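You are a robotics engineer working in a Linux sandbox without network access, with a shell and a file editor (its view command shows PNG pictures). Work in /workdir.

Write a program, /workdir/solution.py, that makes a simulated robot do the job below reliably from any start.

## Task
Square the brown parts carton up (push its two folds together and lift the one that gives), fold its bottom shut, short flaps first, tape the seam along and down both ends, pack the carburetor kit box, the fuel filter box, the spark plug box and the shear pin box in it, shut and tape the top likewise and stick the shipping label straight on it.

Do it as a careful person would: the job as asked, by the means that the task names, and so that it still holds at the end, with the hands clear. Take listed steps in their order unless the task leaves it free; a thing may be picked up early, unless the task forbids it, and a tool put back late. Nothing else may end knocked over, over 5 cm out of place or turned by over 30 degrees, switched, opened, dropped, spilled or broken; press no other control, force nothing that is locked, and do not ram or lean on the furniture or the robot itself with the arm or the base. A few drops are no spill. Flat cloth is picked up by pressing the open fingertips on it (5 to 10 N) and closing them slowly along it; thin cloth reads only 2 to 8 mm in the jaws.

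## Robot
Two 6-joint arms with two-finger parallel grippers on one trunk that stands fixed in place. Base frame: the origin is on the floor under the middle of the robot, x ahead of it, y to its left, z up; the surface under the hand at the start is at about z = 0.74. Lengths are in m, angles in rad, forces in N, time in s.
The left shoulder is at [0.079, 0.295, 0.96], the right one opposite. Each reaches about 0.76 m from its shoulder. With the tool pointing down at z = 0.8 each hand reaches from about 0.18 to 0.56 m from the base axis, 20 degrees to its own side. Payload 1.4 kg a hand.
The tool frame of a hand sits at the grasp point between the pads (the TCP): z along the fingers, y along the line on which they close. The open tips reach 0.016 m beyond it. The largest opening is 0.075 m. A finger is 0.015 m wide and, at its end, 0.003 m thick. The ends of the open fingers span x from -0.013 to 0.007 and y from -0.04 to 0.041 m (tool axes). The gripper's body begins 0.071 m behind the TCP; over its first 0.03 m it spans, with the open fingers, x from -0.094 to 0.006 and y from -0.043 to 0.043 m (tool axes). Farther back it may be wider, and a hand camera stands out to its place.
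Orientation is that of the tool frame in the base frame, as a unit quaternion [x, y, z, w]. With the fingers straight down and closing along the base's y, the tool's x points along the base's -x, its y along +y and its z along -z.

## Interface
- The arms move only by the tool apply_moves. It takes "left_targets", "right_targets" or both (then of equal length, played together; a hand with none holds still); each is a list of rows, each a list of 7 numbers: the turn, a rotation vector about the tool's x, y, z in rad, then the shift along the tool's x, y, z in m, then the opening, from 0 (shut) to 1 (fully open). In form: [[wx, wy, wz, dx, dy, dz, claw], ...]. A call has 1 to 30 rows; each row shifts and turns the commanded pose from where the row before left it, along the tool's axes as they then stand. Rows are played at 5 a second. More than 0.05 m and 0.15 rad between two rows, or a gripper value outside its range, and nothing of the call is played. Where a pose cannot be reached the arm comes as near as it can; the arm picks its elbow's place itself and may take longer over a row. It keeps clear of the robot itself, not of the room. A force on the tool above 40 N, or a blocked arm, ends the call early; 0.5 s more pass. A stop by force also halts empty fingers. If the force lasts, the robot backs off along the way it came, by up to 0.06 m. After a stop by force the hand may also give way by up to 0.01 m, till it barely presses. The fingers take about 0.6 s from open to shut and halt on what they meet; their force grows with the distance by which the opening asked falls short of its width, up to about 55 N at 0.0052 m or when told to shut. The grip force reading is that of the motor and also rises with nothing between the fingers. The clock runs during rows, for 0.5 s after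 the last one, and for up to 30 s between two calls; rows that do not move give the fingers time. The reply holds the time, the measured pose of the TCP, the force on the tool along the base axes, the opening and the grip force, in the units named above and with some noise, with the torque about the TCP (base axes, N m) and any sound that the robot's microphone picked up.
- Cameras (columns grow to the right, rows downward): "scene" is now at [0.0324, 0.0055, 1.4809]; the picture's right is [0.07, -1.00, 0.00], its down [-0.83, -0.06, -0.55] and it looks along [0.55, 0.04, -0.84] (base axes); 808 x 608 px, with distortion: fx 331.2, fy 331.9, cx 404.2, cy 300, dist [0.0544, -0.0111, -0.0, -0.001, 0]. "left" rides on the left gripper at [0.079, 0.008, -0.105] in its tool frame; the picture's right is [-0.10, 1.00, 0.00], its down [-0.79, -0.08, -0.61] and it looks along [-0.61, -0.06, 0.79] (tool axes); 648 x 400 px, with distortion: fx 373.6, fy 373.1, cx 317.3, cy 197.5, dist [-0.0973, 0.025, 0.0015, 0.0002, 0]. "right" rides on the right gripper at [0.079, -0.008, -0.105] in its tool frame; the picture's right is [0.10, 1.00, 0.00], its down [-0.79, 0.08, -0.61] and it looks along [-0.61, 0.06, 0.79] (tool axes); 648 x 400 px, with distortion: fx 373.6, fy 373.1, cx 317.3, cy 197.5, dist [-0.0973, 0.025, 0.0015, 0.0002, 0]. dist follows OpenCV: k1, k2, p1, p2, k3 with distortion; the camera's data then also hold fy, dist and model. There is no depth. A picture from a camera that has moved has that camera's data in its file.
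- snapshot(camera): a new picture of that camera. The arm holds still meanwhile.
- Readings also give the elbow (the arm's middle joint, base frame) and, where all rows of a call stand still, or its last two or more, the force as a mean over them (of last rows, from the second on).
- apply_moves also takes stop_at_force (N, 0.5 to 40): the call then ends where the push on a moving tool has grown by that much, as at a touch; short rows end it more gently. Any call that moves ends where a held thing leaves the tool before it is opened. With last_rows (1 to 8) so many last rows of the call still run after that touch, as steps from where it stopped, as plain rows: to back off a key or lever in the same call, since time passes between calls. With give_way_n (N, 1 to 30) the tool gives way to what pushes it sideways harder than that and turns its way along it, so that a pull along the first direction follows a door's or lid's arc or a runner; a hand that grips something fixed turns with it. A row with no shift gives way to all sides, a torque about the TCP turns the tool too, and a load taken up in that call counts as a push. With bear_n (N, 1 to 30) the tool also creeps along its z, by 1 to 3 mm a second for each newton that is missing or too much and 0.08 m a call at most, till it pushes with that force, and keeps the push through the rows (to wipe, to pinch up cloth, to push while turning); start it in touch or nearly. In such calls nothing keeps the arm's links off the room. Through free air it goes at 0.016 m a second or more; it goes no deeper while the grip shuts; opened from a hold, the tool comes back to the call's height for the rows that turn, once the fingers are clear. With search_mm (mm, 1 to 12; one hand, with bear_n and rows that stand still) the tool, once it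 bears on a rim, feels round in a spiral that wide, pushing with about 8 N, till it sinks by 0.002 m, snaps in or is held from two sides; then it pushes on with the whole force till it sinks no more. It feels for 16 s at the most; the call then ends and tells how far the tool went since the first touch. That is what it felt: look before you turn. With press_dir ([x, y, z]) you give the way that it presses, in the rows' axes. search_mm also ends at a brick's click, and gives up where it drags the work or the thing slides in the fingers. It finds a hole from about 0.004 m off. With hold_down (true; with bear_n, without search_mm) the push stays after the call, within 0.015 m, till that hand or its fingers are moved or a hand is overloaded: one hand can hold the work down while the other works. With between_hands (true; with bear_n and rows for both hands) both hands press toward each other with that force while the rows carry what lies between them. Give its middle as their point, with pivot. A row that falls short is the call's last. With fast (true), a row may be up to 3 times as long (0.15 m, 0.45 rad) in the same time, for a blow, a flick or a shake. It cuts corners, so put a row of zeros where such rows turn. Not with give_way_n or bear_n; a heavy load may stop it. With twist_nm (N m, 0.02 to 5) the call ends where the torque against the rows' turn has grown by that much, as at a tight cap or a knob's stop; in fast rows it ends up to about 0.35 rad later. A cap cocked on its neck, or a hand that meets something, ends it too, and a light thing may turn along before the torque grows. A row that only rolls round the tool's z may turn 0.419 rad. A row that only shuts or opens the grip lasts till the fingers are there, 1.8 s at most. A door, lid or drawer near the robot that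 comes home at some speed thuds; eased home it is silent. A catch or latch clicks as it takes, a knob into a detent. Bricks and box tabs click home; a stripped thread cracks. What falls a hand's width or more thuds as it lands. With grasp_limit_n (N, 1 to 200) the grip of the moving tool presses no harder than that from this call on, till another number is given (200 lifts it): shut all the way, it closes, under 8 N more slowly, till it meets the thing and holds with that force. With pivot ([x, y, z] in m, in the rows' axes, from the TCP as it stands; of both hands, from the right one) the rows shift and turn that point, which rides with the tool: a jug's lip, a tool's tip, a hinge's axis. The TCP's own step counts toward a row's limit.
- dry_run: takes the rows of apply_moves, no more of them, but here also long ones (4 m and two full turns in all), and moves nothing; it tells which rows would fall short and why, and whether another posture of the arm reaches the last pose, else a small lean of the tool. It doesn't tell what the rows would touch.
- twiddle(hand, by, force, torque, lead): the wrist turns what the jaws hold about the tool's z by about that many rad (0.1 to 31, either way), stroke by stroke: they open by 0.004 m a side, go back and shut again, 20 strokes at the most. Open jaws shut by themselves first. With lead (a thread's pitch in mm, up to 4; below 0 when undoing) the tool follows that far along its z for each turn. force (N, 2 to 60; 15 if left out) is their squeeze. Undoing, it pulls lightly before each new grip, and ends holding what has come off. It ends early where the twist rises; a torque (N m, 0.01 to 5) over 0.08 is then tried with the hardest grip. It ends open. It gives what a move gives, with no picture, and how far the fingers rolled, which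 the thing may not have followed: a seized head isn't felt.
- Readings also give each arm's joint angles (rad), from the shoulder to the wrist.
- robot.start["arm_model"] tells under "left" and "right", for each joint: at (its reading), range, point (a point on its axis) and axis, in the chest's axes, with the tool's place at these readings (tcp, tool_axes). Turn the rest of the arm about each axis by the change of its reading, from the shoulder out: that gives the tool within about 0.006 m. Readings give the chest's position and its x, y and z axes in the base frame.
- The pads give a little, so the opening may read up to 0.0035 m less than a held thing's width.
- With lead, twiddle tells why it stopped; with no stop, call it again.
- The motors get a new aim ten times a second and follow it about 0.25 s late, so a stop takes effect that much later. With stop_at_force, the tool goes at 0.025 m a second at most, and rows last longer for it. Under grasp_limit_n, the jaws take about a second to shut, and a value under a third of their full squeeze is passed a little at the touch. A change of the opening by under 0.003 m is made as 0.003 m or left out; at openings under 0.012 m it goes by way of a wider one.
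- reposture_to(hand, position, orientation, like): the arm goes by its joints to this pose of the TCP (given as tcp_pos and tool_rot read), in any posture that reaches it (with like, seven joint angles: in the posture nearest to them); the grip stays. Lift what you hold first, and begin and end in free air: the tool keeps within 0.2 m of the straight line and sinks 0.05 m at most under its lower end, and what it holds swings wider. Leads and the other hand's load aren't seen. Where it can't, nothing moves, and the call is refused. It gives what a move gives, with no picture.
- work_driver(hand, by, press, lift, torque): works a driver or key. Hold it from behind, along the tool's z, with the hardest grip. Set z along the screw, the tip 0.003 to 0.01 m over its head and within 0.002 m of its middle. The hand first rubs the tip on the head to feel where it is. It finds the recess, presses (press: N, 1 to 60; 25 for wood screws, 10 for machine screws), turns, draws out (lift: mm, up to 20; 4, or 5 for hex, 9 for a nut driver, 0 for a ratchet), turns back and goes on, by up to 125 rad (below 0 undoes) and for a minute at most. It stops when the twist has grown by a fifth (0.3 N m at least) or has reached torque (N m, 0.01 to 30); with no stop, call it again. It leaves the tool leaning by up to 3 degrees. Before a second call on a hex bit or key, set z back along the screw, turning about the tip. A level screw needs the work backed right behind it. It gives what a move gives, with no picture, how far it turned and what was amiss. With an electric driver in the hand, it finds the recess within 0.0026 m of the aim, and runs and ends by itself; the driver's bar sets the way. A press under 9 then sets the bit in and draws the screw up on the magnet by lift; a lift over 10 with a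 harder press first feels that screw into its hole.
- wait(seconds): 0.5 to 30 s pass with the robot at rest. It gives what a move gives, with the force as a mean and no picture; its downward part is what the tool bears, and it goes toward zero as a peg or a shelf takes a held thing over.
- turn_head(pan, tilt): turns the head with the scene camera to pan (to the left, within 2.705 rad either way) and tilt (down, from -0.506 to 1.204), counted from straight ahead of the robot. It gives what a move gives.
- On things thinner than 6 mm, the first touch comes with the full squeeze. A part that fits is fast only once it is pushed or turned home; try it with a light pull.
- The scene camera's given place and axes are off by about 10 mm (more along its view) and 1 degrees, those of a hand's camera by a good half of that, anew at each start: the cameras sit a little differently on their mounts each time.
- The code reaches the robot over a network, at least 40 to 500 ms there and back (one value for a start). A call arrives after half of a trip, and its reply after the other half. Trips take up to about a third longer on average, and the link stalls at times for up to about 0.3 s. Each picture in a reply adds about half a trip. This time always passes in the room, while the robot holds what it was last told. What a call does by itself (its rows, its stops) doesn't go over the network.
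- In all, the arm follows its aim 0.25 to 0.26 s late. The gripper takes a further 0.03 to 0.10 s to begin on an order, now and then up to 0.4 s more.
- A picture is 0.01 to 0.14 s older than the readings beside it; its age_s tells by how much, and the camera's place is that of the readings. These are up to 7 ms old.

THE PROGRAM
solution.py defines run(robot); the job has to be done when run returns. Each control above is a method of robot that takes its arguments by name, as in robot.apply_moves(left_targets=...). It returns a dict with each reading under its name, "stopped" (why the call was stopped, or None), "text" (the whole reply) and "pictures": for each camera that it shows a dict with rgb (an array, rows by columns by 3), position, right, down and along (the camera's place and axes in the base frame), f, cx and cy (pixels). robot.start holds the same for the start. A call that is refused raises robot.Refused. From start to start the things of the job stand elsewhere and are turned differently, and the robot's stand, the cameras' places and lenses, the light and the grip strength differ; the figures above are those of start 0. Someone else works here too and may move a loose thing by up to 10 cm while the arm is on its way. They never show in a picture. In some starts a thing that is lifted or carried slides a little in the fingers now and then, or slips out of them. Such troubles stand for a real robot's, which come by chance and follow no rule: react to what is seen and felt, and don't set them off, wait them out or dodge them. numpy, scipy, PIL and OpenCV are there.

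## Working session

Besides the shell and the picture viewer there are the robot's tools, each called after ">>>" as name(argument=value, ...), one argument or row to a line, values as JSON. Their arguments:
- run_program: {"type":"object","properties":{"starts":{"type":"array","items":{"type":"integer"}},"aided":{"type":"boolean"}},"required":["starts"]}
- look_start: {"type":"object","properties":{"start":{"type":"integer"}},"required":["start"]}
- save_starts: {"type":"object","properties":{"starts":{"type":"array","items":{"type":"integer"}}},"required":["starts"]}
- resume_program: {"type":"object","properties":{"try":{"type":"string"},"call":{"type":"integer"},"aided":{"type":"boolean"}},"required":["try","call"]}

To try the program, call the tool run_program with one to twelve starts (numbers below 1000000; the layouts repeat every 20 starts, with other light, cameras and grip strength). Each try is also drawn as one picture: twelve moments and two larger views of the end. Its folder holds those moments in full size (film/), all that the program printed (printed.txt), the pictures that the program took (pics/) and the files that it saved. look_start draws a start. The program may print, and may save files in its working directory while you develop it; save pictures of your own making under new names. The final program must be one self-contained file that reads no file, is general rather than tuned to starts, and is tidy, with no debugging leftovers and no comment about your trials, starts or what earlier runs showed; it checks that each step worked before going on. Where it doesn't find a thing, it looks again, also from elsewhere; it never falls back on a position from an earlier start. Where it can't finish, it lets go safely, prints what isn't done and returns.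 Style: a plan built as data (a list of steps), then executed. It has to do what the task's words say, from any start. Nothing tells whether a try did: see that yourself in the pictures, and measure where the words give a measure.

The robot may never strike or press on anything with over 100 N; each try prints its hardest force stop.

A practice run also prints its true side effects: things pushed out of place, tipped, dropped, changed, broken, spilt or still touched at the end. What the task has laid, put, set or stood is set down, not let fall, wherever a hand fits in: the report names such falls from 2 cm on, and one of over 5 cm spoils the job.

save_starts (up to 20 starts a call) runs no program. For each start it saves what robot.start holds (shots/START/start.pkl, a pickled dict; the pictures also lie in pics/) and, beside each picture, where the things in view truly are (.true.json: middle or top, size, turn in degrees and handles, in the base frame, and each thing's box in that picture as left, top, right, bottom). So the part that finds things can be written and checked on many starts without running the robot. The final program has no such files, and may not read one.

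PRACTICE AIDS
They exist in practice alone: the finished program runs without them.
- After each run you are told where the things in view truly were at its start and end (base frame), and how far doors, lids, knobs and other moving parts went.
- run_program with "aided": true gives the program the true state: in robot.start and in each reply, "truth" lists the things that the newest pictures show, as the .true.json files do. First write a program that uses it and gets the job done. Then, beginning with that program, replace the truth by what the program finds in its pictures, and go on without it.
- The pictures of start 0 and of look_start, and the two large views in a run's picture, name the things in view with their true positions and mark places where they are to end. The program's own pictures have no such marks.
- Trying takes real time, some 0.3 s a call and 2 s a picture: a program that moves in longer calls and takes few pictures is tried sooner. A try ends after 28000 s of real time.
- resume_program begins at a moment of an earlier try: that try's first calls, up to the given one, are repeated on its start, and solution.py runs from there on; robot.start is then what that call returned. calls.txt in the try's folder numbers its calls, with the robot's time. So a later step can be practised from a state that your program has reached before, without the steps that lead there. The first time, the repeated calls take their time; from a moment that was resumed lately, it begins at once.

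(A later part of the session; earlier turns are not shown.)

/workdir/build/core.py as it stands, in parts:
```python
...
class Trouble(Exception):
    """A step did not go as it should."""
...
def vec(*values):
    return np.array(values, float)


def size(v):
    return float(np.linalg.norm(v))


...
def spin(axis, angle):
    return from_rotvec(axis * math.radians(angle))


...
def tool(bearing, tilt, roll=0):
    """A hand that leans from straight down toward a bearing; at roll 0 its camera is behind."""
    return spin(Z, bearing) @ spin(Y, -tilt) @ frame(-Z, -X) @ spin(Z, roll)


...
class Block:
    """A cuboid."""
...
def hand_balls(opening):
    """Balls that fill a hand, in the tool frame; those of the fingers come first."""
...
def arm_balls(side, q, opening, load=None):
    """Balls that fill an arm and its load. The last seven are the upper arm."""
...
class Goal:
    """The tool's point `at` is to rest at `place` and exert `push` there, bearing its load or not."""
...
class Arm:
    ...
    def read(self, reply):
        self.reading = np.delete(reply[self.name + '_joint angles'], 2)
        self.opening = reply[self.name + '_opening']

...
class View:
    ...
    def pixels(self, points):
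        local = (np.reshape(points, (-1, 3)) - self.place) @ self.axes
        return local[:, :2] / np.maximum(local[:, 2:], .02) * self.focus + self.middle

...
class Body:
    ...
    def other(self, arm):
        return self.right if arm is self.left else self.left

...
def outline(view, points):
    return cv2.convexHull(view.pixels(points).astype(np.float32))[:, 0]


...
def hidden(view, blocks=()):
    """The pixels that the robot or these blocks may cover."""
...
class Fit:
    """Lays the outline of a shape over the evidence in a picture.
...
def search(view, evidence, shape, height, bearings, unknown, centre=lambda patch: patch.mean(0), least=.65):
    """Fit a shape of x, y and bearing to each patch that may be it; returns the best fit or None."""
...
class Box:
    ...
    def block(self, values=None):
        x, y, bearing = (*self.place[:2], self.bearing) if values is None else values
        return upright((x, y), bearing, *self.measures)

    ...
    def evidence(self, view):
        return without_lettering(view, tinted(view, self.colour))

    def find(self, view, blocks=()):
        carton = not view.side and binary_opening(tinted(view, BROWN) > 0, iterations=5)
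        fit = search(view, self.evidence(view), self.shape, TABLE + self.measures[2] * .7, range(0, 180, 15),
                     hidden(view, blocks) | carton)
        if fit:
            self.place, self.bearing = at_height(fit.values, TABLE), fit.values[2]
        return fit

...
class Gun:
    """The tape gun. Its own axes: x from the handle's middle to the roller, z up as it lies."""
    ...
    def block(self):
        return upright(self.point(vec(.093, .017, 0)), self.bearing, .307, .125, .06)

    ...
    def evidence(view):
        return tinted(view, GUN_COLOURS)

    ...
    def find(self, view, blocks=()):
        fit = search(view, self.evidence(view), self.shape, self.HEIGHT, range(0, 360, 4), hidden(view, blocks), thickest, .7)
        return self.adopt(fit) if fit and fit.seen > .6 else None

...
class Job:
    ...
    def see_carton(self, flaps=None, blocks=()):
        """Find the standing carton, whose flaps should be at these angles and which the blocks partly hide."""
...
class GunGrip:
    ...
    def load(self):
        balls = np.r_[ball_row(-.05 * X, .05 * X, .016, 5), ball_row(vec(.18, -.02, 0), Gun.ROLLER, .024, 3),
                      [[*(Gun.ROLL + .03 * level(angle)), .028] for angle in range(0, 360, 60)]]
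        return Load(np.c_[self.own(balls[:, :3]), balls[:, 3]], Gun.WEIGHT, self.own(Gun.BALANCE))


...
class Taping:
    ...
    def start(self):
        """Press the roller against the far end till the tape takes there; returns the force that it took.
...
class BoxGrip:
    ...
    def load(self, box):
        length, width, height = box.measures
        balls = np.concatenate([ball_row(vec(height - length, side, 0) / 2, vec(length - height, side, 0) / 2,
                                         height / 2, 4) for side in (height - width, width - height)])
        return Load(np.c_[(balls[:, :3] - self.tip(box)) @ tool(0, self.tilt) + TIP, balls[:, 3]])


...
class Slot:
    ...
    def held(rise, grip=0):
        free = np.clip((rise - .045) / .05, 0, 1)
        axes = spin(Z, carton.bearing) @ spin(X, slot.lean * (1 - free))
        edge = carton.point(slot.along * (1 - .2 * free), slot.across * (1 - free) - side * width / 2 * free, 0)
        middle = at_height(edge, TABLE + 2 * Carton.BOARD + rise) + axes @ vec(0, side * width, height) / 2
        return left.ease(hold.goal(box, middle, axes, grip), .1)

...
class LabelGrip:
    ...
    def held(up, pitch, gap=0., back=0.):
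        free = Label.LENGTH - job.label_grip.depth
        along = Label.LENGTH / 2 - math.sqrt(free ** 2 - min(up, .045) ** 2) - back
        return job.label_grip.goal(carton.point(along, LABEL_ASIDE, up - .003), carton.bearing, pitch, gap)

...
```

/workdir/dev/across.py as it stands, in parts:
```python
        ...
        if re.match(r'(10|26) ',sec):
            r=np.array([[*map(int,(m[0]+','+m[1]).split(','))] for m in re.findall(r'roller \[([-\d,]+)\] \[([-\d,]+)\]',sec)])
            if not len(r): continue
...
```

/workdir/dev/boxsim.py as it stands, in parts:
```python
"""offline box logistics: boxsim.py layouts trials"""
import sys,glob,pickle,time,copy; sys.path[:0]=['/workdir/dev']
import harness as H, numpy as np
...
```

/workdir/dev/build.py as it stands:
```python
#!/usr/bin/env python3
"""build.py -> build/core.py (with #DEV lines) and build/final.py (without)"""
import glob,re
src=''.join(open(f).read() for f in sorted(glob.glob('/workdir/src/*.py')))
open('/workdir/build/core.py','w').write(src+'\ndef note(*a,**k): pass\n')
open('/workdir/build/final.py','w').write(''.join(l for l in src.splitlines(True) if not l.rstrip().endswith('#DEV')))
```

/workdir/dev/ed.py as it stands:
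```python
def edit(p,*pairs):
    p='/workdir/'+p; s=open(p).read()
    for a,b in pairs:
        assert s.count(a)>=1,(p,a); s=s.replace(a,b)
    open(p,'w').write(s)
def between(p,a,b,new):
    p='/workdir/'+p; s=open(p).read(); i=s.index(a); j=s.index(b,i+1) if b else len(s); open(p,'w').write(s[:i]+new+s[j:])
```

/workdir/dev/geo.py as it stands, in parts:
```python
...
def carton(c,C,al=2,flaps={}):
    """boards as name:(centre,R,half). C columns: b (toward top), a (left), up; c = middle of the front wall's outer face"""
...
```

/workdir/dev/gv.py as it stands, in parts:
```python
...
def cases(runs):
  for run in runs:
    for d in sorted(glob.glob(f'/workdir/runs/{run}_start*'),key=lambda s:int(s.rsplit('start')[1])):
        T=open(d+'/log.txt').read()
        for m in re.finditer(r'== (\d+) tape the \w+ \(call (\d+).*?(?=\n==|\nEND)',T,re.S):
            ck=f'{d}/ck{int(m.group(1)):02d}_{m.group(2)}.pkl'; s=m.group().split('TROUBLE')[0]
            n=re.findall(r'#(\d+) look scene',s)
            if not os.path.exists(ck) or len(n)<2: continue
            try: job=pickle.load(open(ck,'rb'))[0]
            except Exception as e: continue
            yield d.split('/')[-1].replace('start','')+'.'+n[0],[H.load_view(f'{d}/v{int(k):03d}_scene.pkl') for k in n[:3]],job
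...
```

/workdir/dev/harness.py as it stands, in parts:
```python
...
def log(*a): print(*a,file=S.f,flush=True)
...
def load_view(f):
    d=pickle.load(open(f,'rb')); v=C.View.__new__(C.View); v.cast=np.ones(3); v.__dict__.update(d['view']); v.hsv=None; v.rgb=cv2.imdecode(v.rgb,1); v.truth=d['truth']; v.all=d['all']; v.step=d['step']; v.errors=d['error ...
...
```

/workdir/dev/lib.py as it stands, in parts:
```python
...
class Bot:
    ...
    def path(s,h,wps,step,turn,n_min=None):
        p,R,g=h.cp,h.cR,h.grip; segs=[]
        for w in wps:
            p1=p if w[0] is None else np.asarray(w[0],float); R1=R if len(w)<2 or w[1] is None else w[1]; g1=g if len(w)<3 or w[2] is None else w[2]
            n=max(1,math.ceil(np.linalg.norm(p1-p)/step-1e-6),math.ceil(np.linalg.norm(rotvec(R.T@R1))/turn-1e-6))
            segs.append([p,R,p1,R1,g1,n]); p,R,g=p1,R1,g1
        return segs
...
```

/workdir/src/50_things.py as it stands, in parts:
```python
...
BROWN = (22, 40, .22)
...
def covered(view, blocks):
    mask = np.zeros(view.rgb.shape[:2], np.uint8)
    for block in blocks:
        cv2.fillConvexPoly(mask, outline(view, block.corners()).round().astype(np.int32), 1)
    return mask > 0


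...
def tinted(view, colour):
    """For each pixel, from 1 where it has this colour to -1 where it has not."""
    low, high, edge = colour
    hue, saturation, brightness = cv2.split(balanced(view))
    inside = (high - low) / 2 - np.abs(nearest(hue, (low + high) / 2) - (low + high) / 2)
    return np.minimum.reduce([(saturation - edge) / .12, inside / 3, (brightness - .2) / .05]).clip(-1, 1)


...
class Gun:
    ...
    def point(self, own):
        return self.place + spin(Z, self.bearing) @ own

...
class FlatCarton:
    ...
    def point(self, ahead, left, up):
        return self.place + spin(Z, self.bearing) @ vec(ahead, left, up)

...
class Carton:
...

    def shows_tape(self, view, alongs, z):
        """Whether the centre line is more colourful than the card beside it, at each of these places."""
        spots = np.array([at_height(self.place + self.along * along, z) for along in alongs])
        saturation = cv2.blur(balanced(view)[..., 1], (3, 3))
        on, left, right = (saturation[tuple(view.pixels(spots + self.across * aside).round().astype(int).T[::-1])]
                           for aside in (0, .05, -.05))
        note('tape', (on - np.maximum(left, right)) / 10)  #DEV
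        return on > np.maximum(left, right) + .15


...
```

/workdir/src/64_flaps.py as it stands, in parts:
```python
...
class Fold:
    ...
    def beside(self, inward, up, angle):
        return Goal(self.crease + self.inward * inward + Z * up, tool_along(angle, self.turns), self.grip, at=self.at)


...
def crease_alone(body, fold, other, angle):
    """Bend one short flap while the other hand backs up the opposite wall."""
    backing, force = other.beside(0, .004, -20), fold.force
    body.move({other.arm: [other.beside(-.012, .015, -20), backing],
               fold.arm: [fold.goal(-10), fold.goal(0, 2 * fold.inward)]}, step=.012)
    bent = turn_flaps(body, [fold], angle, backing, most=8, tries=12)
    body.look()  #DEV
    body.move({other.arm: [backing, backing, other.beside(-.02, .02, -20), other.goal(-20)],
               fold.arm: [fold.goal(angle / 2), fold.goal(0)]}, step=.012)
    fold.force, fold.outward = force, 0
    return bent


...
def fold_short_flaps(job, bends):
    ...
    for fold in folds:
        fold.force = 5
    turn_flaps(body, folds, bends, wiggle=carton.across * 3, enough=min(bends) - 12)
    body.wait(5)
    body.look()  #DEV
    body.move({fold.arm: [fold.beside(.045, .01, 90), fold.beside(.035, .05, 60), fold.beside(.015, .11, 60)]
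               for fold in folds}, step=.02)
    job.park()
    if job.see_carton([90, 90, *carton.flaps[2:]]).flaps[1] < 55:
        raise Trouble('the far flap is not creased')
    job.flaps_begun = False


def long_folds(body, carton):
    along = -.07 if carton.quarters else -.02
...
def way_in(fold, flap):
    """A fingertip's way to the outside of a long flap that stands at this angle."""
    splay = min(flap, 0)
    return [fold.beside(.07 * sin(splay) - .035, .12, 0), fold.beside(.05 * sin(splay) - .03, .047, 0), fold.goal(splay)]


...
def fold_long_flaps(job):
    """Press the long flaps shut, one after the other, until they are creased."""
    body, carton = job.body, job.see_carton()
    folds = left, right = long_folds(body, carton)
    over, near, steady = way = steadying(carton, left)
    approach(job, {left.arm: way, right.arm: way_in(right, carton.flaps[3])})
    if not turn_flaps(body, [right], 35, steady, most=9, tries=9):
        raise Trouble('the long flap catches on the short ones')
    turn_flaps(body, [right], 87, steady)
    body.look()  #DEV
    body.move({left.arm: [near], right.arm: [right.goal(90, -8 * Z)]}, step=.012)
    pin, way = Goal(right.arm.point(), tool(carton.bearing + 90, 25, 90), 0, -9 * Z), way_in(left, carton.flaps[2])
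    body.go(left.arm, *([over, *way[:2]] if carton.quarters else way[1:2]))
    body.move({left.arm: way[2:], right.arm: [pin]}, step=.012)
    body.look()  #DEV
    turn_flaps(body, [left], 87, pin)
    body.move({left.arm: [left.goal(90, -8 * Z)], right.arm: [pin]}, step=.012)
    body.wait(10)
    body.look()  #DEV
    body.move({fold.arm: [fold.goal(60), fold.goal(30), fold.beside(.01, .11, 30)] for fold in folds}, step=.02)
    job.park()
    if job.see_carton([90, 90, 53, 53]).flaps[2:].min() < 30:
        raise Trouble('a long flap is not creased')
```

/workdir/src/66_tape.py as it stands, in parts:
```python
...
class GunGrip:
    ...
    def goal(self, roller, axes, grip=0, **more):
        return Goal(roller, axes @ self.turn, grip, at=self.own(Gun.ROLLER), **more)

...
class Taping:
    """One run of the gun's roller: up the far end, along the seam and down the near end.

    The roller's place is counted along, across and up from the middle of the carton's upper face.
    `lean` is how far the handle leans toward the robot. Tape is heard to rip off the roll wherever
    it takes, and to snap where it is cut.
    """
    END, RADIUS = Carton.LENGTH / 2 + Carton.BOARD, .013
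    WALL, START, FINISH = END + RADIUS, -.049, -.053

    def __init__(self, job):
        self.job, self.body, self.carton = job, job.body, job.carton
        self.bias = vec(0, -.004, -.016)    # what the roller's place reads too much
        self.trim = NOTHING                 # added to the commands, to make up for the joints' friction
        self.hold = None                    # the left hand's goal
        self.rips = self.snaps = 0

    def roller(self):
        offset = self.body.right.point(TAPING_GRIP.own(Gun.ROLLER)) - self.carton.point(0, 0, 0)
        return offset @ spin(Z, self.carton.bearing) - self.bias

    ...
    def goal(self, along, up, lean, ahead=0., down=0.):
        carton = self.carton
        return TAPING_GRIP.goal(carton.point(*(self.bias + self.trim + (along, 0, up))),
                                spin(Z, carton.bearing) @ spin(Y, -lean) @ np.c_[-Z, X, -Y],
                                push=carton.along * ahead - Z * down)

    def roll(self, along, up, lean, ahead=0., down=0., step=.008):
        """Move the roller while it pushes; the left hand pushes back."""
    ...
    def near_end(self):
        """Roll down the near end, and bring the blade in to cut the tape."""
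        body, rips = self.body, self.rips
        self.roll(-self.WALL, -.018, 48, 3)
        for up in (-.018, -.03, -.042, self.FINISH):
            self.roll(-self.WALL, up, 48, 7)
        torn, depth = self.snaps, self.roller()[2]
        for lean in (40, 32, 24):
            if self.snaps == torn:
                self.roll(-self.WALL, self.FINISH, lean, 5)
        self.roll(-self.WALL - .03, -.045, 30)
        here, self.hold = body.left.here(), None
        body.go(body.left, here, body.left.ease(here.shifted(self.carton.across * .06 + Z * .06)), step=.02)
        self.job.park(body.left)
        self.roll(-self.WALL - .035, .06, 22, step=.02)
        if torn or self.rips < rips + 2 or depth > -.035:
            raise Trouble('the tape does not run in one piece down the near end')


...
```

```bash
cd /workdir; cat > /tmp/e1.py <<'E'
from ed import *
edit('src/64_flaps.py',
("other.beside(-.02, .02, -20), other.goal(-20)],","other.beside(-.02, .02, -20), other.goal(-20),\n                           other.goal(0, 2 * other.inward)],"),
("""    if job.see_carton([90, 90, *carton.flaps[2:]]).flaps[1] < 55:
        raise Trouble('the far flap is not creased')
""","""    if job.see_carton([90, 90, *carton.flaps[2:]]).flaps[1] < 55:
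        raise Trouble('the far flap is not creased')
    if not carton.shows_near_flap(job.view):
        carton.flaps[0] = -20
        raise Trouble('the near flap is not creased')
"""),
("""    pin, way = Goal(right.arm.point(), tool(carton.bearing + 90, 25, 90), 0, -9 * Z), way_in(left, carton.flaps[2])
""","""    pin = Goal(right.arm.point() - .004 * Z, tool(carton.bearing + 90, 21, 90), 0, -11 * Z)
    way = way_in(left, carton.flaps[2])
"""))
edit('src/50_things.py',
("""    def shows_tape(self""",'''    def shows_near_flap(self, view):
        """Whether the near flap covers its part of the mouth. The outline hardly tells."""
        part = Block(self.point(-.073, 0, -.004), spin(Z, self.bearing), vec(.022, .06, 0))
        return (tinted(view, BROWN)[covered(view, [part])] > 0).mean() > .8

    def shows_tape(self'''))
edit('src/66_tape.py',
("""        self.roll(-self.WALL, -.018, 48, 3)
        for up in (-.018, -.03, -.042, self.FINISH):
            self.roll(-self.WALL, up, 48, 7)
        torn, depth = self.snaps, self.roller()[2]
        for lean in (40, 32, 24):
            if self.snaps == torn:
                self.roll(-self.WALL, self.FINISH, lean, 5)
""","""        for up, lean, force in ((-.018, 48, 3), *((up, 48, 7) for up in (-.018, -.03, -.042, self.FINISH)),
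                                *((self.FINISH, lean, 5) for lean in (40, 32, 24))):
            if not self.snaps:
                self.roll(-self.WALL, up, lean, force)
        depth = self.roller()[2]
"""),
("if torn or self.rips < rips + 2 or depth > -.035:","if self.rips == rips or depth > -.035:"),
("-.049, -.053","-.049, -.052"))
E
dev/py /tmp/e1.py; python3 dev/build.py; python3 dev/views.py 3 3 340,140,600,380 runs/111_start88/v251_scene.pkl runs/111_start88/v837_scene.pkl runs/111_start82/v738_scene.pkl; ls runs/111_start88/ | grep right | tr '\n' ' '; grep -n '^== \(9\|10\|25\|26\) ' runs/111_start88/log.txt
```

```text
v038_right.pkl v041_right.pkl v044_right.pkl v047_right.pkl v050_right.pkl v053_right.pkl v056_right.pkl v059_right.pkl v096_right.pkl v099_right.pkl v1002_right.pkl v1004_right.pkl v1006_right.pkl v1025_right.pkl v196_right.pkl v200_right.pkl v213_right.pkl v217_right.pkl v299_right.pkl v303_right.pkl v367_right.pkl v371_right.pkl v802_right.pkl v806_right.pkl v884_right.pkl v888_right.pkl v961_right.pkl v965_right.pkl v995_right.pkl 294:== 9 take the tape gun for the bottom (call 208, t 324)
310:== 10 tape the bottom (call 219, t 338)
439:== 9 take the tape gun for the bottom (call 294, t 454)
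455:== 10 tape the bottom (call 305, t 468)
522:== 9 take the tape gun for the bottom (call 346, t 534)
560:== 10 tape the bottom (call 373, t 576)
1241:== 25 take the tape gun for the top (call 797, t 1241)
1257:== 26 tape the top (call 808, t 1255)
1378:== 25 take the tape gun for the top (call 879, t 1368)
1394:== 26 tape the top (call 890, t 1382)
```

View /workdir/pics/a.png

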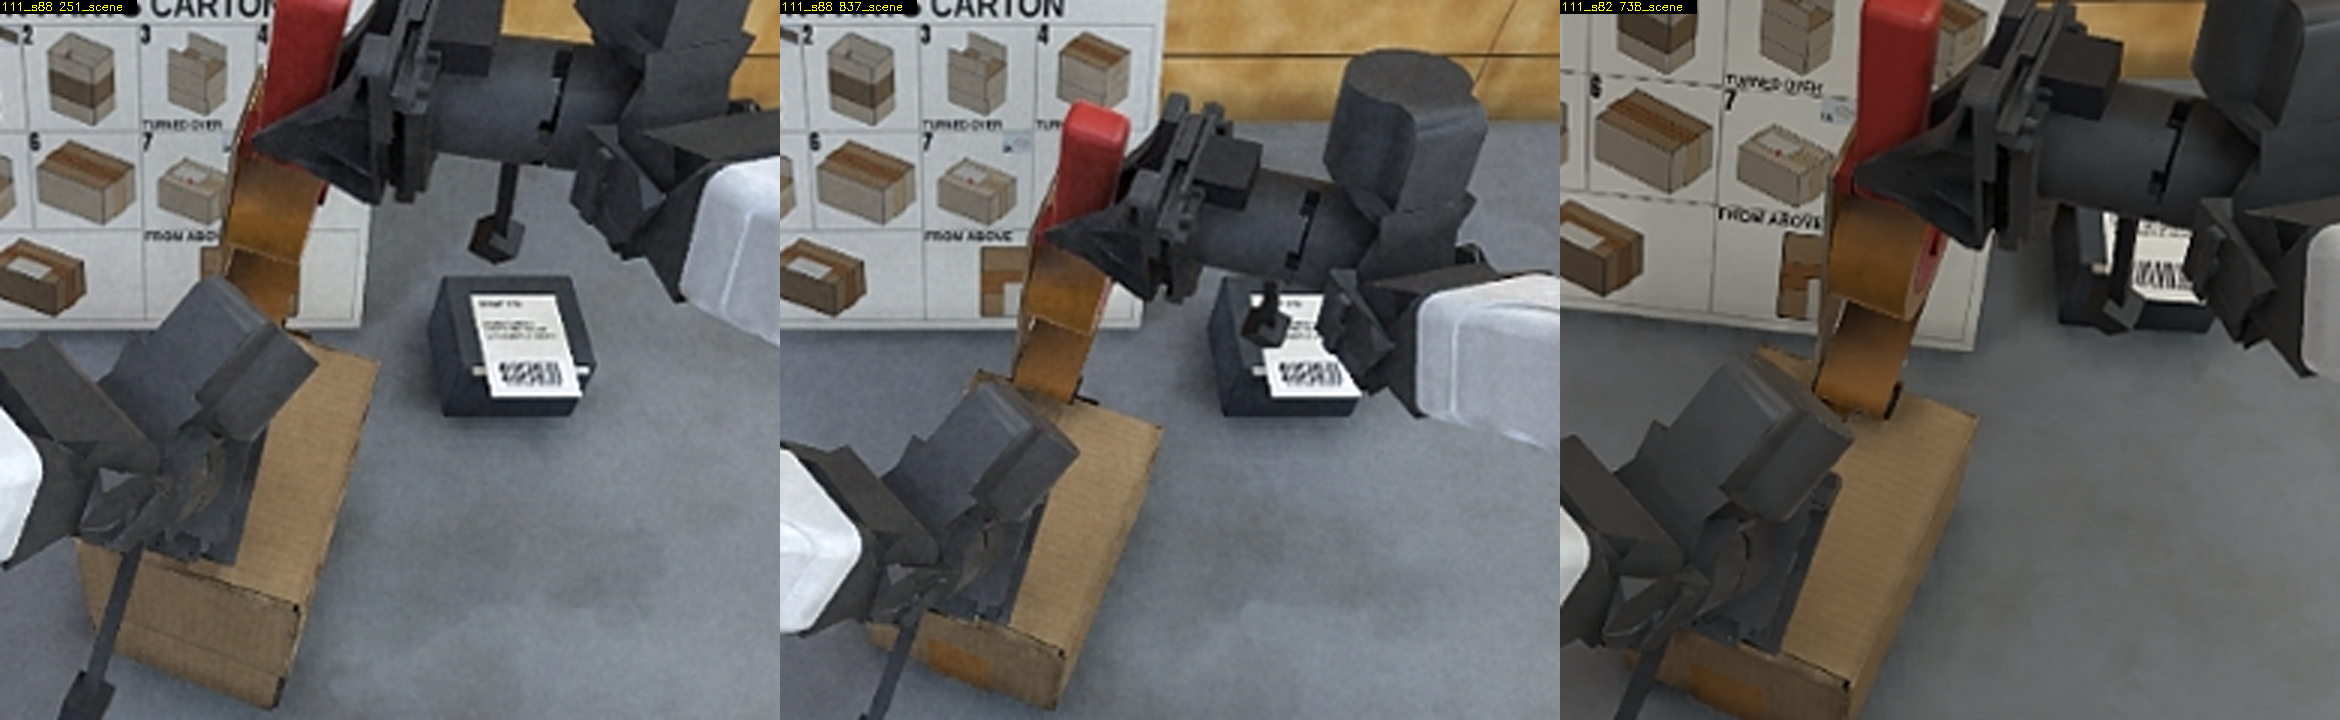

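```bash
cd /workdir; cat > /tmp/held.py <<'E'
import sys,re,glob,pickle
sys.path.insert(0,'/workdir/dev')
import harness as H, numpy as np, cv2
C=H.C; from core import *
def strip(a): return np.array([p+Z*z for p in (vec(*a,0),Gun.ROLLER+vec(.012,0,0),Gun.ROLLER-vec(0,.012,0)) for z in (-.024,.024)])
cases=[]
for d in sorted(glob.glob('/workdir/runs/1[01][019]_start*'))[13:]:
    txt=open(d+'/log.txt').read()
    for sec in txt.split('\n== ')[1:]:
        m=re.match(r'(10|26) .*\(call (\d+)',sec)
        if not m: continue
        b=re.search(r'    bias \[(.*?)\]\n#(\d+) look scene',sec)
        if not b: continue
        looks=re.findall(r'#(\d+) look scene',sec)
        rl=re.findall(r'roller \[([-\d,]+)\] \[([-\d,]+)\]',sec[:b.start()])[-1]
        job=pickle.load(open(f'{d}/ck{m[1]}_{m[2]}.pkl','rb'))[0]
        c=job.carton; v0=H.load_view(f'{d}/v{int(looks[0]):03d}_scene.pkl')
        seen=replace(c,flaps=np.full(4,90.))
        if seen.find(v0,clutter=job.clutter).quality>.85 and size(seen.place-c.place)<.022: c.place,c.bearing=seen.place,seen.bearing
        cases.append((d[14:],m[1],f'{d}/v{int(b[2]):03d}_scene.pkl',c,job.clutter,np.array(rl[0].split(','),float)/1e3,np.array(rl[1].split(','),float)/1e3,np.array(b[1].split(','),float)/1e3))
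pickle.dump(cases,open('/tmp/held.pkl','wb')); print(len(cases))
E
python3 /tmp/held.py
cat > /tmp/held2.py <<'E'
import sys,re,glob,pickle
sys.path.insert(0,'/workdir/dev')
import harness as H, numpy as np, cv2
C=H.C; from core import *
def strip(a): return np.array([p+Z*z for p in (vec(*a,0),Gun.ROLLER+vec(.012,0,0),Gun.ROLLER-vec(0,.012,0)) for z in (-.024,.024)])
cases=pickle.load(open('/tmp/held.pkl','rb'))
n=len(arm_balls(1,np.ones(6),.02)); nh=len(hand_balls(.02))
E=[];tiles=[]
for name,k,f,c,clutter,bel,true,bias in cases:
    v=H.load_view(f); v.robot=np.r_[v.robot[:n+nh],v.robot[-(n-nh):]]
    axes=spin(Z,c.bearing)@spin(Y,-12)@np.c_[-Z,X,-Y]; roller=c.point(bel[0],bel[1],.013)
    S=strip((.15,.05))
    def shape(values):
        turned=spin(c.along,values[2])@axes
        return [roller+c.across*values[0]+Z*values[1]+(s-Gun.ROLLER)@turned.T for s in (Gun.HANDLE,Gun.REEL,S)]
    fit=Fit(v,Gun.evidence(v),shape,[(a,0,-a*300) for a in (0,-.02,.02,.04)],(.008,.008,3),hidden(v)|clutter)
    est=bel[1]+fit.values[0]; E.append((est-true[1],bel[1]-true[1]))
    print(name,k,f'bel {bel[1]*1e3:.0f} est {est*1e3:.0f} true {true[1]*1e3:.0f} up {fit.values[1]*1e3:.0f} sl {fit.values[2]:.0f} q {fit.cover:.2f} {fit.spill:.2f} {fit.seen:.2f}') if abs(est-true[1])>.005 or abs(bel[1]-true[1])>.009 or fit.quality<.8 else 0
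    im=cv2.resize(v.rgb,None,fx=2,fy=2,interpolation=cv2.INTER_CUBIC)
    for s in shape(fit.values): cv2.polylines(im,[((outline(v,s)+.25)*2).round().astype(np.int32)],True,(0,255,0),1)
    u,w=(v.pixels(roller)[0]*2).astype(int); tiles.append(im[w-270:w+50,u-90:u+110])
E=np.array(E)*1e3; print(E.mean(0),E.std(0),np.abs(E).max(0))
cv2.imwrite('/workdir/pics/a.png',np.concatenate([np.concatenate(tiles[i:i+24:3],1) for i in (0,30)],0)[...,::-1])
E
python3 /tmp/held2.py
```

```text
52
109_start70 10 bel 2 est -2 true -1 up 40 sl 1 q 0.92 0.35 0.64
109_start71 10 bel 2 est 5 true 3 up 13 sl 2 q 0.85 0.29 0.61
109_start72 10 bel 6 est 0 true -3 up 15 sl -0 q 0.91 0.32 0.61
109_start73 10 bel 1 est 2 true -1 up 11 sl 1 q 0.88 0.24 0.59
109_start75 10 bel 2 est 1 true -1 up 39 sl 1 q 0.89 0.25 0.56
109_start76 10 bel 0 est -2 true -3 up 17 sl 1 q 0.94 0.31 0.56
109_start77 10 bel 0 est -3 true -3 up 75 sl -4 q 0.73 0.35 0.59
109_start77 26 bel -2 est 7 true -3 up -21 sl 2 q 0.58 0.02 0.52
109_start78 10 bel 3 est 6 true 3 up -1 sl 2 q 0.86 0.15 0.67
109_start78 26 bel 1 est -1 true -3 up -4 sl 1 q 0.82 0.13 0.66
109_start79 10 bel 3 est 10 true 3 up 3 sl 3 q 0.64 0.25 0.63
109_start79 26 bel 4 est -2 true 1 up 93 sl 3 q 0.90 0.32 0.58
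110_start26 10 bel 3 est 3 true -2 up 17 sl 0 q 0.84 0.30 0.66
110_start46 10 bel 5 est 10 true 9 up 19 sl 1 q 0.83 0.38 0.75
110_start86 10 bel 3 est 1 true -1 up 17 sl 0 q 0.82 0.23 0.68
110_start86 26 bel 1 est 22 true 20 up 7 sl 6 q 0.88 0.02 0.67
110_start86 26 bel 1 est -5 true -6 up 8 sl 1 q 0.88 0.09 0.63
111_start46 10 bel 2 est 6 true 5 up 33 sl 1 q 0.83 0.28 0.73
111_start46 26 bel -1 est 10 true 8 up 12 sl 1 q 0.86 0.10 0.76
111_start46 26 bel -1 est 6 true 6 up 10 sl 1 q 0.82 0.10 0.74
111_start46 26 bel -1 est 6 true 2 up 9 sl 0 q 0.85 0.08 0.74
111_start46 26 bel -2 est 3 true 1 up 7 sl 0 q 0.86 0.09 0.73
111_start66 10 bel 1 est -3 true -5 up 42 sl -1 q 0.82 0.48 0.68
111_start66 26 bel -1 est -10 true -12 up 9 sl 0 q 0.89 0.14 0.60
111_start81 10 bel 2 est 6 true 6 up 29 sl 1 q 0.80 0.16 0.50
111_start82 10 bel 2 est 5 true 3 up 22 sl 2 q 0.87 0.29 0.57
111_start82 26 bel -1 est 10 true 2 up -50 sl 3 q 0.85 0.12 0.60
111_start83 10 bel 0 est -1 true -3 up -6 sl 1 q 0.85 0.14 0.58
111_start83 26 bel 0 est -0 true -6 up -9 sl 2 q 0.83 0.01 0.43
111_start84 10 bel -1 est 5 true 1 up -4 sl 2 q 0.76 0.26 0.73
111_start84 26 bel -4 est -1 true -2 up 20 sl 2 q 0.81 0.24 0.67
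111_start85 10 bel 1 est 5 true 5 up 23 sl 2 q 0.90 0.18 0.48
111_start88 10 bel 3 est 28 true 19 up -8 sl 8 q 0.99 0.11 0.34
111_start88 10 bel 3 est 4 true 4 up 18 sl 1 q 0.79 0.20 0.51
111_start88 26 bel 7 est 22 true 20 up -3 sl 6 q 0.86 0.00 0.45
111_start89 10 bel 1 est 1 true 3 up 8 sl -0 q 0.88 0.37 0.63
111_start89 26 bel -14 est -11 true -15 up 4 sl -1 q 0.93 0.37 0.49
111_start94 10 bel 1 est -0 true -2 up 8 sl 1 q 0.92 0.30 0.68
111_start94 26 bel -2 est -4 true -4 up 27 sl 0 q 0.92 0.40 0.65
[ 2.099 -0.077] [2.432 5.533] [ 9.763 19.   ]
```

View /workdir/pics/a.png

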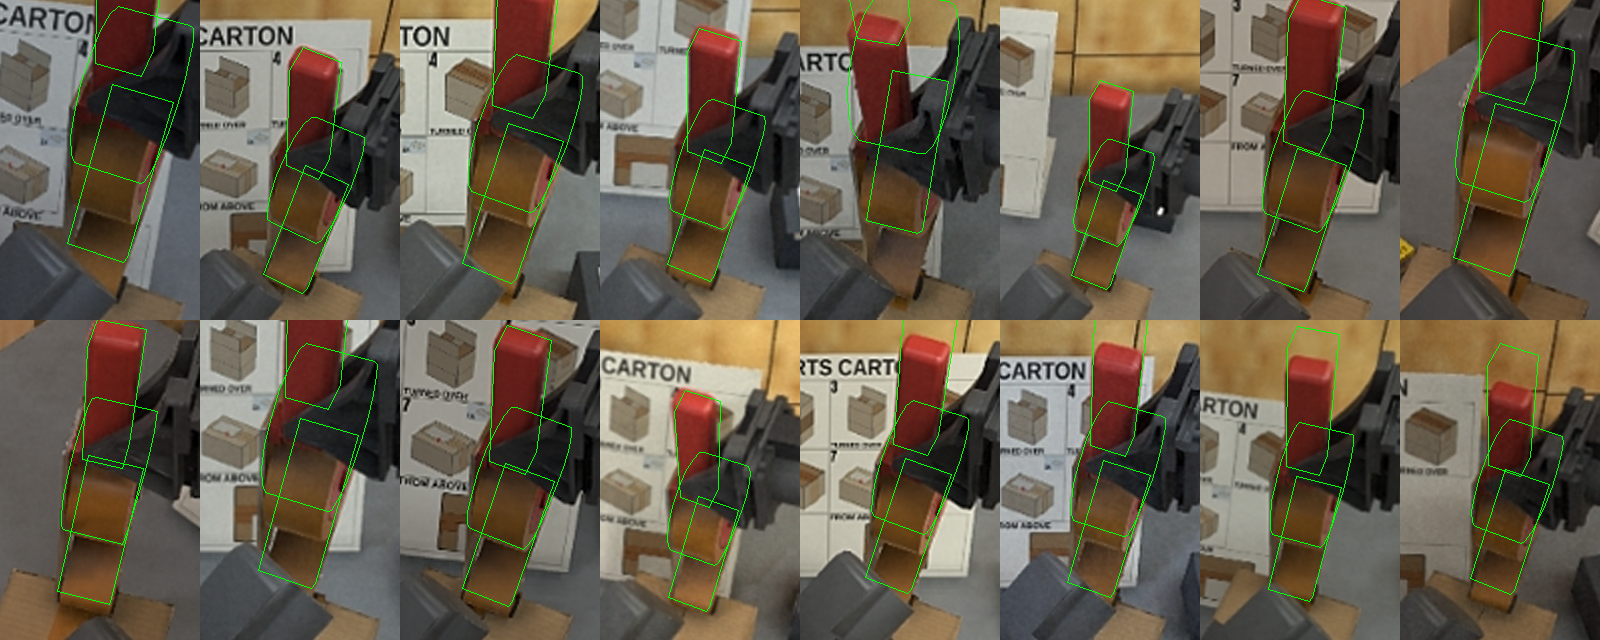

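```bash
cd /workdir; cat > /tmp/held2.py <<'E'
import sys,re,glob,pickle
sys.path.insert(0,'/workdir/dev')
import harness as H, numpy as np, cv2
C=H.C; from core import *
def strip(a): return np.array([p+Z*z for p in (vec(*a,0),Gun.ROLLER+vec(.012,0,0),Gun.ROLLER-vec(0,.012,0)) for z in (-.024,.024)])
cases=pickle.load(open('/tmp/held.pkl','rb'))
n=len(arm_balls(1,np.ones(6),.02)); nh=len(hand_balls(.02))
views=[H.load_view(c[2]) for c in cases]
for v in views: v.robot=np.r_[v.robot[:n+nh],v.robot[-(n-nh):]]
for col in ((-18,40,.52),(-18,40,.42),(-18,38,.33)):
  E=[];Q=[]
  for v,(name,k,f,c,clutter,bel,true,bias) in zip(views,cases):
    axes=spin(Z,c.bearing)@spin(Y,-12)@np.c_[-Z,X,-Y]; roller=c.point(bel[0],bel[1],.013)
    S=strip((.15,.05))
    def shape(values):
        turned=spin(c.along,values[1])@axes
        return [roller+c.across*values[0]+(s-Gun.ROLLER)@turned.T for s in (Gun.HANDLE,Gun.REEL,S)]
    fit=Fit(v,tinted(v,col),shape,[(a,a*300) for a in (0,-.02,.02,.04)],(.008,3),hidden(v,[replace(c,flaps=np.full(4,90.)).block()])|clutter)
    est=bel[1]+fit.values[0]; E.append((est-true[1],bel[1]+fit.values[1]/310-true[1],bel[1]-true[1])); Q.append((fit.cover,fit.spill,fit.seen))
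    if abs(est-true[1]-.002)>.004: print(name,k,f'bel {bel[1]*1e3:.0f} est {est*1e3:.0f} true {true[1]*1e3:.0f} sl {fit.values[1]:.0f} q {fit.cover:.2f} {fit.spill:.2f} {fit.seen:.2f}')
  E=np.array(E)*1e3; print(col,E.mean(0),E.std(0),np.abs(E).max(0),np.min(Q,0),np.median(Q,0),np.max(Q,0))
E
python3 /tmp/held2.py
```

```text
109_start75 10 bel 2 est 6 true -1 sl 2 q 0.96 0.14 0.50
109_start76 26 bel -2 est 10 true -2 sl 4 q 0.92 0.00 0.30
109_start77 10 bel 0 est 6 true -3 sl 0 q 0.68 0.37 0.52
109_start77 26 bel -2 est 6 true -3 sl 2 q 0.50 0.02 0.46
109_start79 10 bel 3 est 10 true 3 sl 3 q 0.63 0.20 0.60
109_start79 26 bel 4 est 10 true 1 sl 4 q 0.62 0.16 0.55
110_start26 10 bel 3 est 4 true -2 sl 1 q 0.85 0.34 0.61
111_start83 26 bel 0 est 11 true -6 sl 11 q 0.77 0.18 0.26
111_start88 10 bel 3 est 26 true 19 sl 8 q 0.94 0.24 0.36
(-18, 40, 0.52) [ 4.295  6.909 -0.077] [2.907 6.747 5.533] [17.135 43.094 19.   ] [0.499 0.    0.264] [0.861 0.158 0.545] [0.99  0.423 0.694]
109_start79 26 bel 4 est 7 true 1 sl 3 q 0.80 0.18 0.55
(-18, 40, 0.42) [ 2.525  4.669 -0.077] [1.503 4.522 5.533] [ 6.093 13.665 19.   ] [0.744 0.    0.302] [0.962 0.196 0.545] [1.048 0.56  0.706]
(-18, 38, 0.33) [ 1.828  3.962 -0.077] [1.518 4.277 5.533] [ 5.189 11.711 19.   ] [0.824 0.001 0.305] [0.992 0.214 0.548] [1.066 0.656 0.707]
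```

```bash
cd /workdir; awk '/^== 9 /{c++} c>=1' runs/111_start26/log.txt | head -75 | cut -c1-170; cat > /tmp/fr.py <<'E'
import re,glob,numpy as np
R=[]
for d in sorted(glob.glob('/workdir/runs/1[01][019]_start*'))[13:]:
    for sec in open(d+'/log.txt').read().split('\n== ')[1:]:
        if not re.match(r'(10|26) ',sec): continue
        b=re.search(r'    bias ',sec)
        if not b: continue
        rl=np.array([(a+','+t).split(',') for a,t in re.findall(r'roller \[([-\d,]+)\] \[([-\d,]+)\]',sec[:b.start()])],float)
        e=rl[:,3:]-rl[:,:3]; wall=[x[1] for x,r in zip(e,rl) if -35<r[2]<-10][1:]
        R.append((*e[0],np.mean(wall),e[-1,1]))
R=np.array(R); print(R.mean(0),R.std(0),(R[:,3]-R[:,1]).mean(),(R[:,3]-R[:,1]).std(),(R[:,4]-R[:,1]).mean(),(R[:,4]-R[:,1]).std())
E
python3 /tmp/fr.py
```

```text
== 9 take the tape gun for the bottom (call 321, t 541)
#322 look scene | C[412,-32,869]y161t90 bbf53
    carton [411,-47] -20.6 -2.2 [94.8,98.2,52.6,53.5] 96 (err [-1,-15] -2 true 90,92,53,53)
#323 look scene | C[412,-32,869]y161t90 bbf53
    find tape gun None
#324 turn_head   | C[412,-32,869]y161t90 bbf53
#325 look scene | C[412,-32,869]y161t90 bbf53
    find tape gun None
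#326 turn_head   | C[412,-32,869]y161t90 bbf53
#327 look scene | C[412,-32,869]y161t90 bbf53
    find tape gun None
#328 turn_head   | C[412,-32,869]y161t90 bbf53
#329 R 569,-5,1140 e-1,-5,0 o75   | C[412,-32,869]y161t90 bbf53 btf2 fbf53 ftf2 lbf92 rbf90
#330 look scene | C[412,-32,869]y161t90 bbf53 btf2 fbf53 ftf2 lbf92 rbf90
#331 R 263,-504,1029 e3,-4,-1 o75   | C[412,-32,869]y161t90 bbf53
    find tape gun ([91,-631,769] -186.2 83 100)
#332 turn_head   | C[412,-32,869]y161t90 bbf53
#333 R 48,-628,819 e3,-2,2 o75   | C[440,39,869]y161t90
#334 wait   | C[440,39,869]y161t90
#335 look right | C[440,39,869]y161t90
    gun seen [10,8,0] 361m 94 2
#336 R 37,-638,780 e2,-3,3 o75   | C[440,39,869]y161t90
#337 R 36,-638,749 e2,-4,2 o75   | C[440,39,869]y161t90
#338 R 35,-635,748 e1,0,1 o22   | C[440,39,869]y161t90
#339 look right | C[440,39,869]y161t90
#340 R 31,-631,852 e5,6,-17 o22   | C[440,39,869]y161t90
    gun [-57,-9,-104]
#341 wait   | C[440,39,869]y161t90
== 10 tape the bottom (call 341, t 572)
#342 L 341,-18,1013 e-3,4,-2 o75   | C[412,-32,869]y161t90 bbf53 btf2 fbf53 ftf2 lbf92 rbf90
#343 L 342,-16,931 e28,-25,41 o74   | C[412,-32,869]y161t90 bbf90 btf2 fbf86 lbf92 rbf90
#344 L 339,-22,929 e24,-22,46 o69   | C[410,-36,869]y161t90 bbf90 btf5 fbf90 ftf-2 lbf92 rbf90
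#345 L 341,-22,929 e23,-33,47 o61   | C[411,-34,869]y161t90 bbf90 btf3 fbf90 lbf92 rbf90
#346 L 341,-23,930 e26,-34,48 o56   | C[411,-34,869]y161t90 bbf90 btf3 fbf90 lbf92 rbf90
#347 L 342,-24,930 e27,-36,48 o49   | C[412,-32,869]y161t90 bbf90 btf2 fbf90 lbf92 rbf90
#348 L 343,-24,930 e29,-39,49 o42   | C[412,-32,869]y161t90 bbf90 fbf90 ftf2 lbf92 rbf90
#349 L 343,-24,930 e30,-38,49 o34   | C[412,-30,869]y161t90 bbf90 fbf90 ftf3 lbf92 rbf90
    straddle [-1,-3,4]
#350 look scene | bbf90 fbf90 ftf3 lbf92 rbf90
    shifted [-1,1,0] 470m
#351 R 595,-90,1160 e12,-3,-50 o22   | bbf90 fbf90 ftf3 lbf92 rbf90
#352 R 583,-91,1137 e8,-3,-44 o22   | bbf90 fbf90 ftf3 lbf92 rbf90
#353 L 343,-24,929 e34,-36,49 o34 R 584,-91,1062 e0,-2,-27 o22   | bbf90 fbf90 ftf3 lbf92 rbf90
    roller [154,-1,-34] [149,73,-18] [1,-4]
#354 L 343,-24,929 e34,-35,49 o34 R 564,-85,1034 e2,-6,-42 o22   | bbf90 fbf90 ftf3 lbf92 rbf90
    roller [129,-4,-61] [126,66,-46] [3,2]
#355 L 343,-24,929 e34,-35,49 o34 R 558,-82,1041 e6,-8,-40 o22   | bbf90 fbf90 ftf3 lbf92 rbf90
    roller [124,-3,-55] [125,65,-41] [5,5]
#356 L 343,-24,929 e34,-35,49 o34 R 553,-79,1047 e11,-11,-38 o22   | bbf90 fbf90 ftf3 lbf92 rbf90
    roller [123,0,-49] [123,67,-36] [5,5]
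#357 L 342,-24,928 e8,-22,39 o34 R 557,-77,1055 e46,-23,-4 o22   | bbf90 fbf90 ftf3 lbf92 rbf90
    roller [112,1,-39] [124,53,-35] [4,2]
#358 L 342,-25,928 e8,-22,39 o34 R 556,-78,1047 e54,-24,-10 o22   | bbf90 fbf90 ftf3 lbf92 rbf90
    roller [122,1,-47] [124,53,-43] [3,4]
#359 L 342,-25,928 e6,-21,39 o34 R 553,-78,1046 e55,-25,-13 o23   | bbf90 fbf90 ftf3 lbf92 rbf90
    roller [116,-2,-47] [124,52,-44] [5,8]
#360 L 342,-25,928 e4,-20,38 o34 R 549,-79,1045 e60,-29,-16 o23   | bbf90 fbf90 ftf3 lbf92 rbf90
    roller [115,-6,-47] [125,46,-44] [9,12]
#361 L 342,-25,929 e2,-19,37 o34 R 534,-69,1044 e55,-27,-22 o26   | bbf90 fbf90 ftf3 lbf92 rbf90
    roller [91,-6,-44] [125,51,-44] [13,15]
#362 L 354,-35,941 e44,-45,58 o34 R 478,-38,1054 e-81,26,-67 o0 stopped in row 1 (right hand): the held thing left the tool; the commanded pose is now the heard: thud | b
  print: Trying to tape the bottom: a move ended early (stopped in row 1 (right hand): the held thing left the tool; the commande
TROUBLE 10 Trouble('a move ended early (stopped in row 1 (right hand): the held thing left the tool; the commanded pose is now the measured one)')
  @ play:606 < move:635 < roll:1942 < meet_far_end:1970 < start:1984
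#363 look scene | C[422,-32,869]y164t90 bbf80 fbf84 rbf90
#364 L 350,-28,1001 e-2,4,-12 o34   | C[422,-32,869]y164t90 bbf53 fbf53 rbf89
#365 reposture_to   | C[422,-32,869]y164t90 bbf53 fbf53 rbf89
#366 R 485,-39,1128 e1,0,-6 o0   | C[422,-32,869]y164t90 bbf53 fbf53 rbf89
#367 reposture_to   | C[422,-32,869]y164t90 bbf53 fbf53 rbf89
#368 L 264,503,1032 e3,3,1 o75   | C[422,-32,869]y164t90 bbf53 fbf53 rbf89
#369 R 264,-501,1030 e3,-1,0 o74   | C[422,-32,869]y164t90 bbf53
#370 wait   | C[422,-32,869]y164t90 bbf53
== 8 turn the tape gun round for the bottom (call 370, t 623)
#371 look scene | C[422,-32,869]y164t90 bbf53
    find tape gun ([800,173,769] -124.0 83 100)
[-3.30769231  3.92307692 -1.53846154 -0.19413919  0.07692308] [7.44864072 5.83703743 3.10991923 5.73098927 5.53258235] -4.117216117216117 1.6491927798964707 -3.8461538461538463 1.769230769230769
```

```bash
cd /workdir; for d in runs/109_* runs/110_* runs/111_*; do echo -n "${d:5} "; awk '/^== /{s=$2} /^    gun \[/{printf "%s:%s ",s,$2} /held thing left/&&/^#/{printf "%s:DROP ",s}' $d/log.txt; echo; done; awk '/^== 9 /{c++} c==1' runs/111_start26/log.txt | head -3 >/dev/null; grep -n "TROUBLE" runs/111_start26/log.txt | cut -c1-150
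```

```text
109_start26 1:DROP 
109_start70 8:[-6,-7,-5] 9:[-6,-6,-2] 25:[-4,-6,3] 29:[-1,-5,-1] 
109_start71 1:DROP 8:[-10,-5,-6] 9:[-4,-11,-5] 25:[-6,-13,-3] 29:[-1,-11,-6] 
109_start72 8:[-12,5,-4] 9:[1,4,1] 25:[-1,4,0] 29:[-2,1,-3] 
109_start73 8:[-17,-8,-4] 9:[0,-10,0] 25:[4,-10,3] 29:[6,-13,-6] 
109_start75 8:[-2,13,-6] 9:[-22,2,-5] 21:DROP 21:DROP 25:[-22,4,-6] 29:[-19,0,-7] 
109_start76 8:[13,6,-5] 9:[-6,25,1] 25:[-7,24,0] 29:[-4,20,-5] 
109_start77 8:[-15,-4,-6] 9:[-6,-4,0] 25:[-2,-5,-1] 29:[0,-4,-3] 
109_start78 8:[-9,-11,-6] 9:[-2,-12,-1] 19:DROP 25:[-3,-11,0] 29:[3,-13,0] 
109_start79 8:[-16,-8,-8] 9:[2,-8,-3] 25:[3,-8,0] 29:[5,-11,-2] 
109_start86 
109_start87 1:DROP 8:[3,1,-9] 9:[-10,8,-4] 19:DROP 25:[-6,7,-1] 29:[-2,7,-3] 
110_start26 8:[1,6,-101] 9:[-30,-4,1] 
110_start46 8:[-2,11,-3] 9:[-23,-6,-3] 25:[-27,-8,-2] 29:[-12,-9,-5] 
110_start86 8:[7,4,-6] 9:[-21,-16,-5] 25:[-26,-15,-15] 25:DROP 25:[-23,-11,-1] 29:[-17,-11,-5] 
111_start26 8:[14,9,-20] 9:[-57,-9,-104] 10:DROP 
111_start46 8:[8,11,-8] 9:[-27,-10,-3] 25:[-30,-11,-6] 25:[-26,-12,-4] 25:[-26,-11,-3] 25:[-28,-13,-2] 
111_start66 8:[4,3,-5] 9:[-24,-11,-1] 25:[-25,-11,2] 29:[-16,-10,-4] 
111_start80 
111_start81 8:[-1,0,-9] 9:[-12,0,-7] 25:[-10,1,-6] 29:[-6,1,-7] 
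111_start82 8:[-2,-7,-8] 9:DROP 9:[-10,-6,-4] 21:DROP 25:[-10,-6,-3] 25:[-12,-5,-5] 29:[-3,-6,-4] 
111_start83 8:[1,2,-6] 9:[-9,2,1] 25:[-9,3,2] 29:[-6,0,-4] 
111_start84 8:[-9,-7,-4] 9:[-6,-8,-2] 25:[-8,-10,-4] 29:[-1,-9,-4] 
111_start85 8:[-1,-6,-3] 9:[-8,-2,-6] 25:[-9,-4,0] 29:[-4,-4,-3] 
111_start88 8:[-4,-1,-6] 9:[3,11,-2] 9:[3,10,-1] 9:[2,10,-5] 25:[1,11,-2] 25:[3,12,-5] 29:[-1,10,-2] 
111_start89 8:[-5,8,-7] 9:[-3,11,3] 25:[-2,10,0] 
111_start94 8:[-3,0,-6] 9:[-13,-2,2] 25:[-11,0,3] 29:[-7,-2,-4] 
525:TROUBLE 10 Trouble('a move ended early (stopped in row 1 (right hand): the held thing left the tool; the commanded pose is now the measured one)')
541:TROUBLE 8 Trouble('the right hand cannot reach there')
555:TROUBLE 8 Trouble('the right hand cannot reach there')
569:TROUBLE 8 Trouble('the right hand cannot reach there')
583:TROUBLE 8 Trouble('the right hand cannot reach there')
```

```bash
cd /workdir; python3 dev/views.py 3 0.8 - runs/111_start88/v200_right.pkl runs/111_start88/v217_right.pkl runs/111_start26/v339_right.pkl
```

```text
(no output)
```

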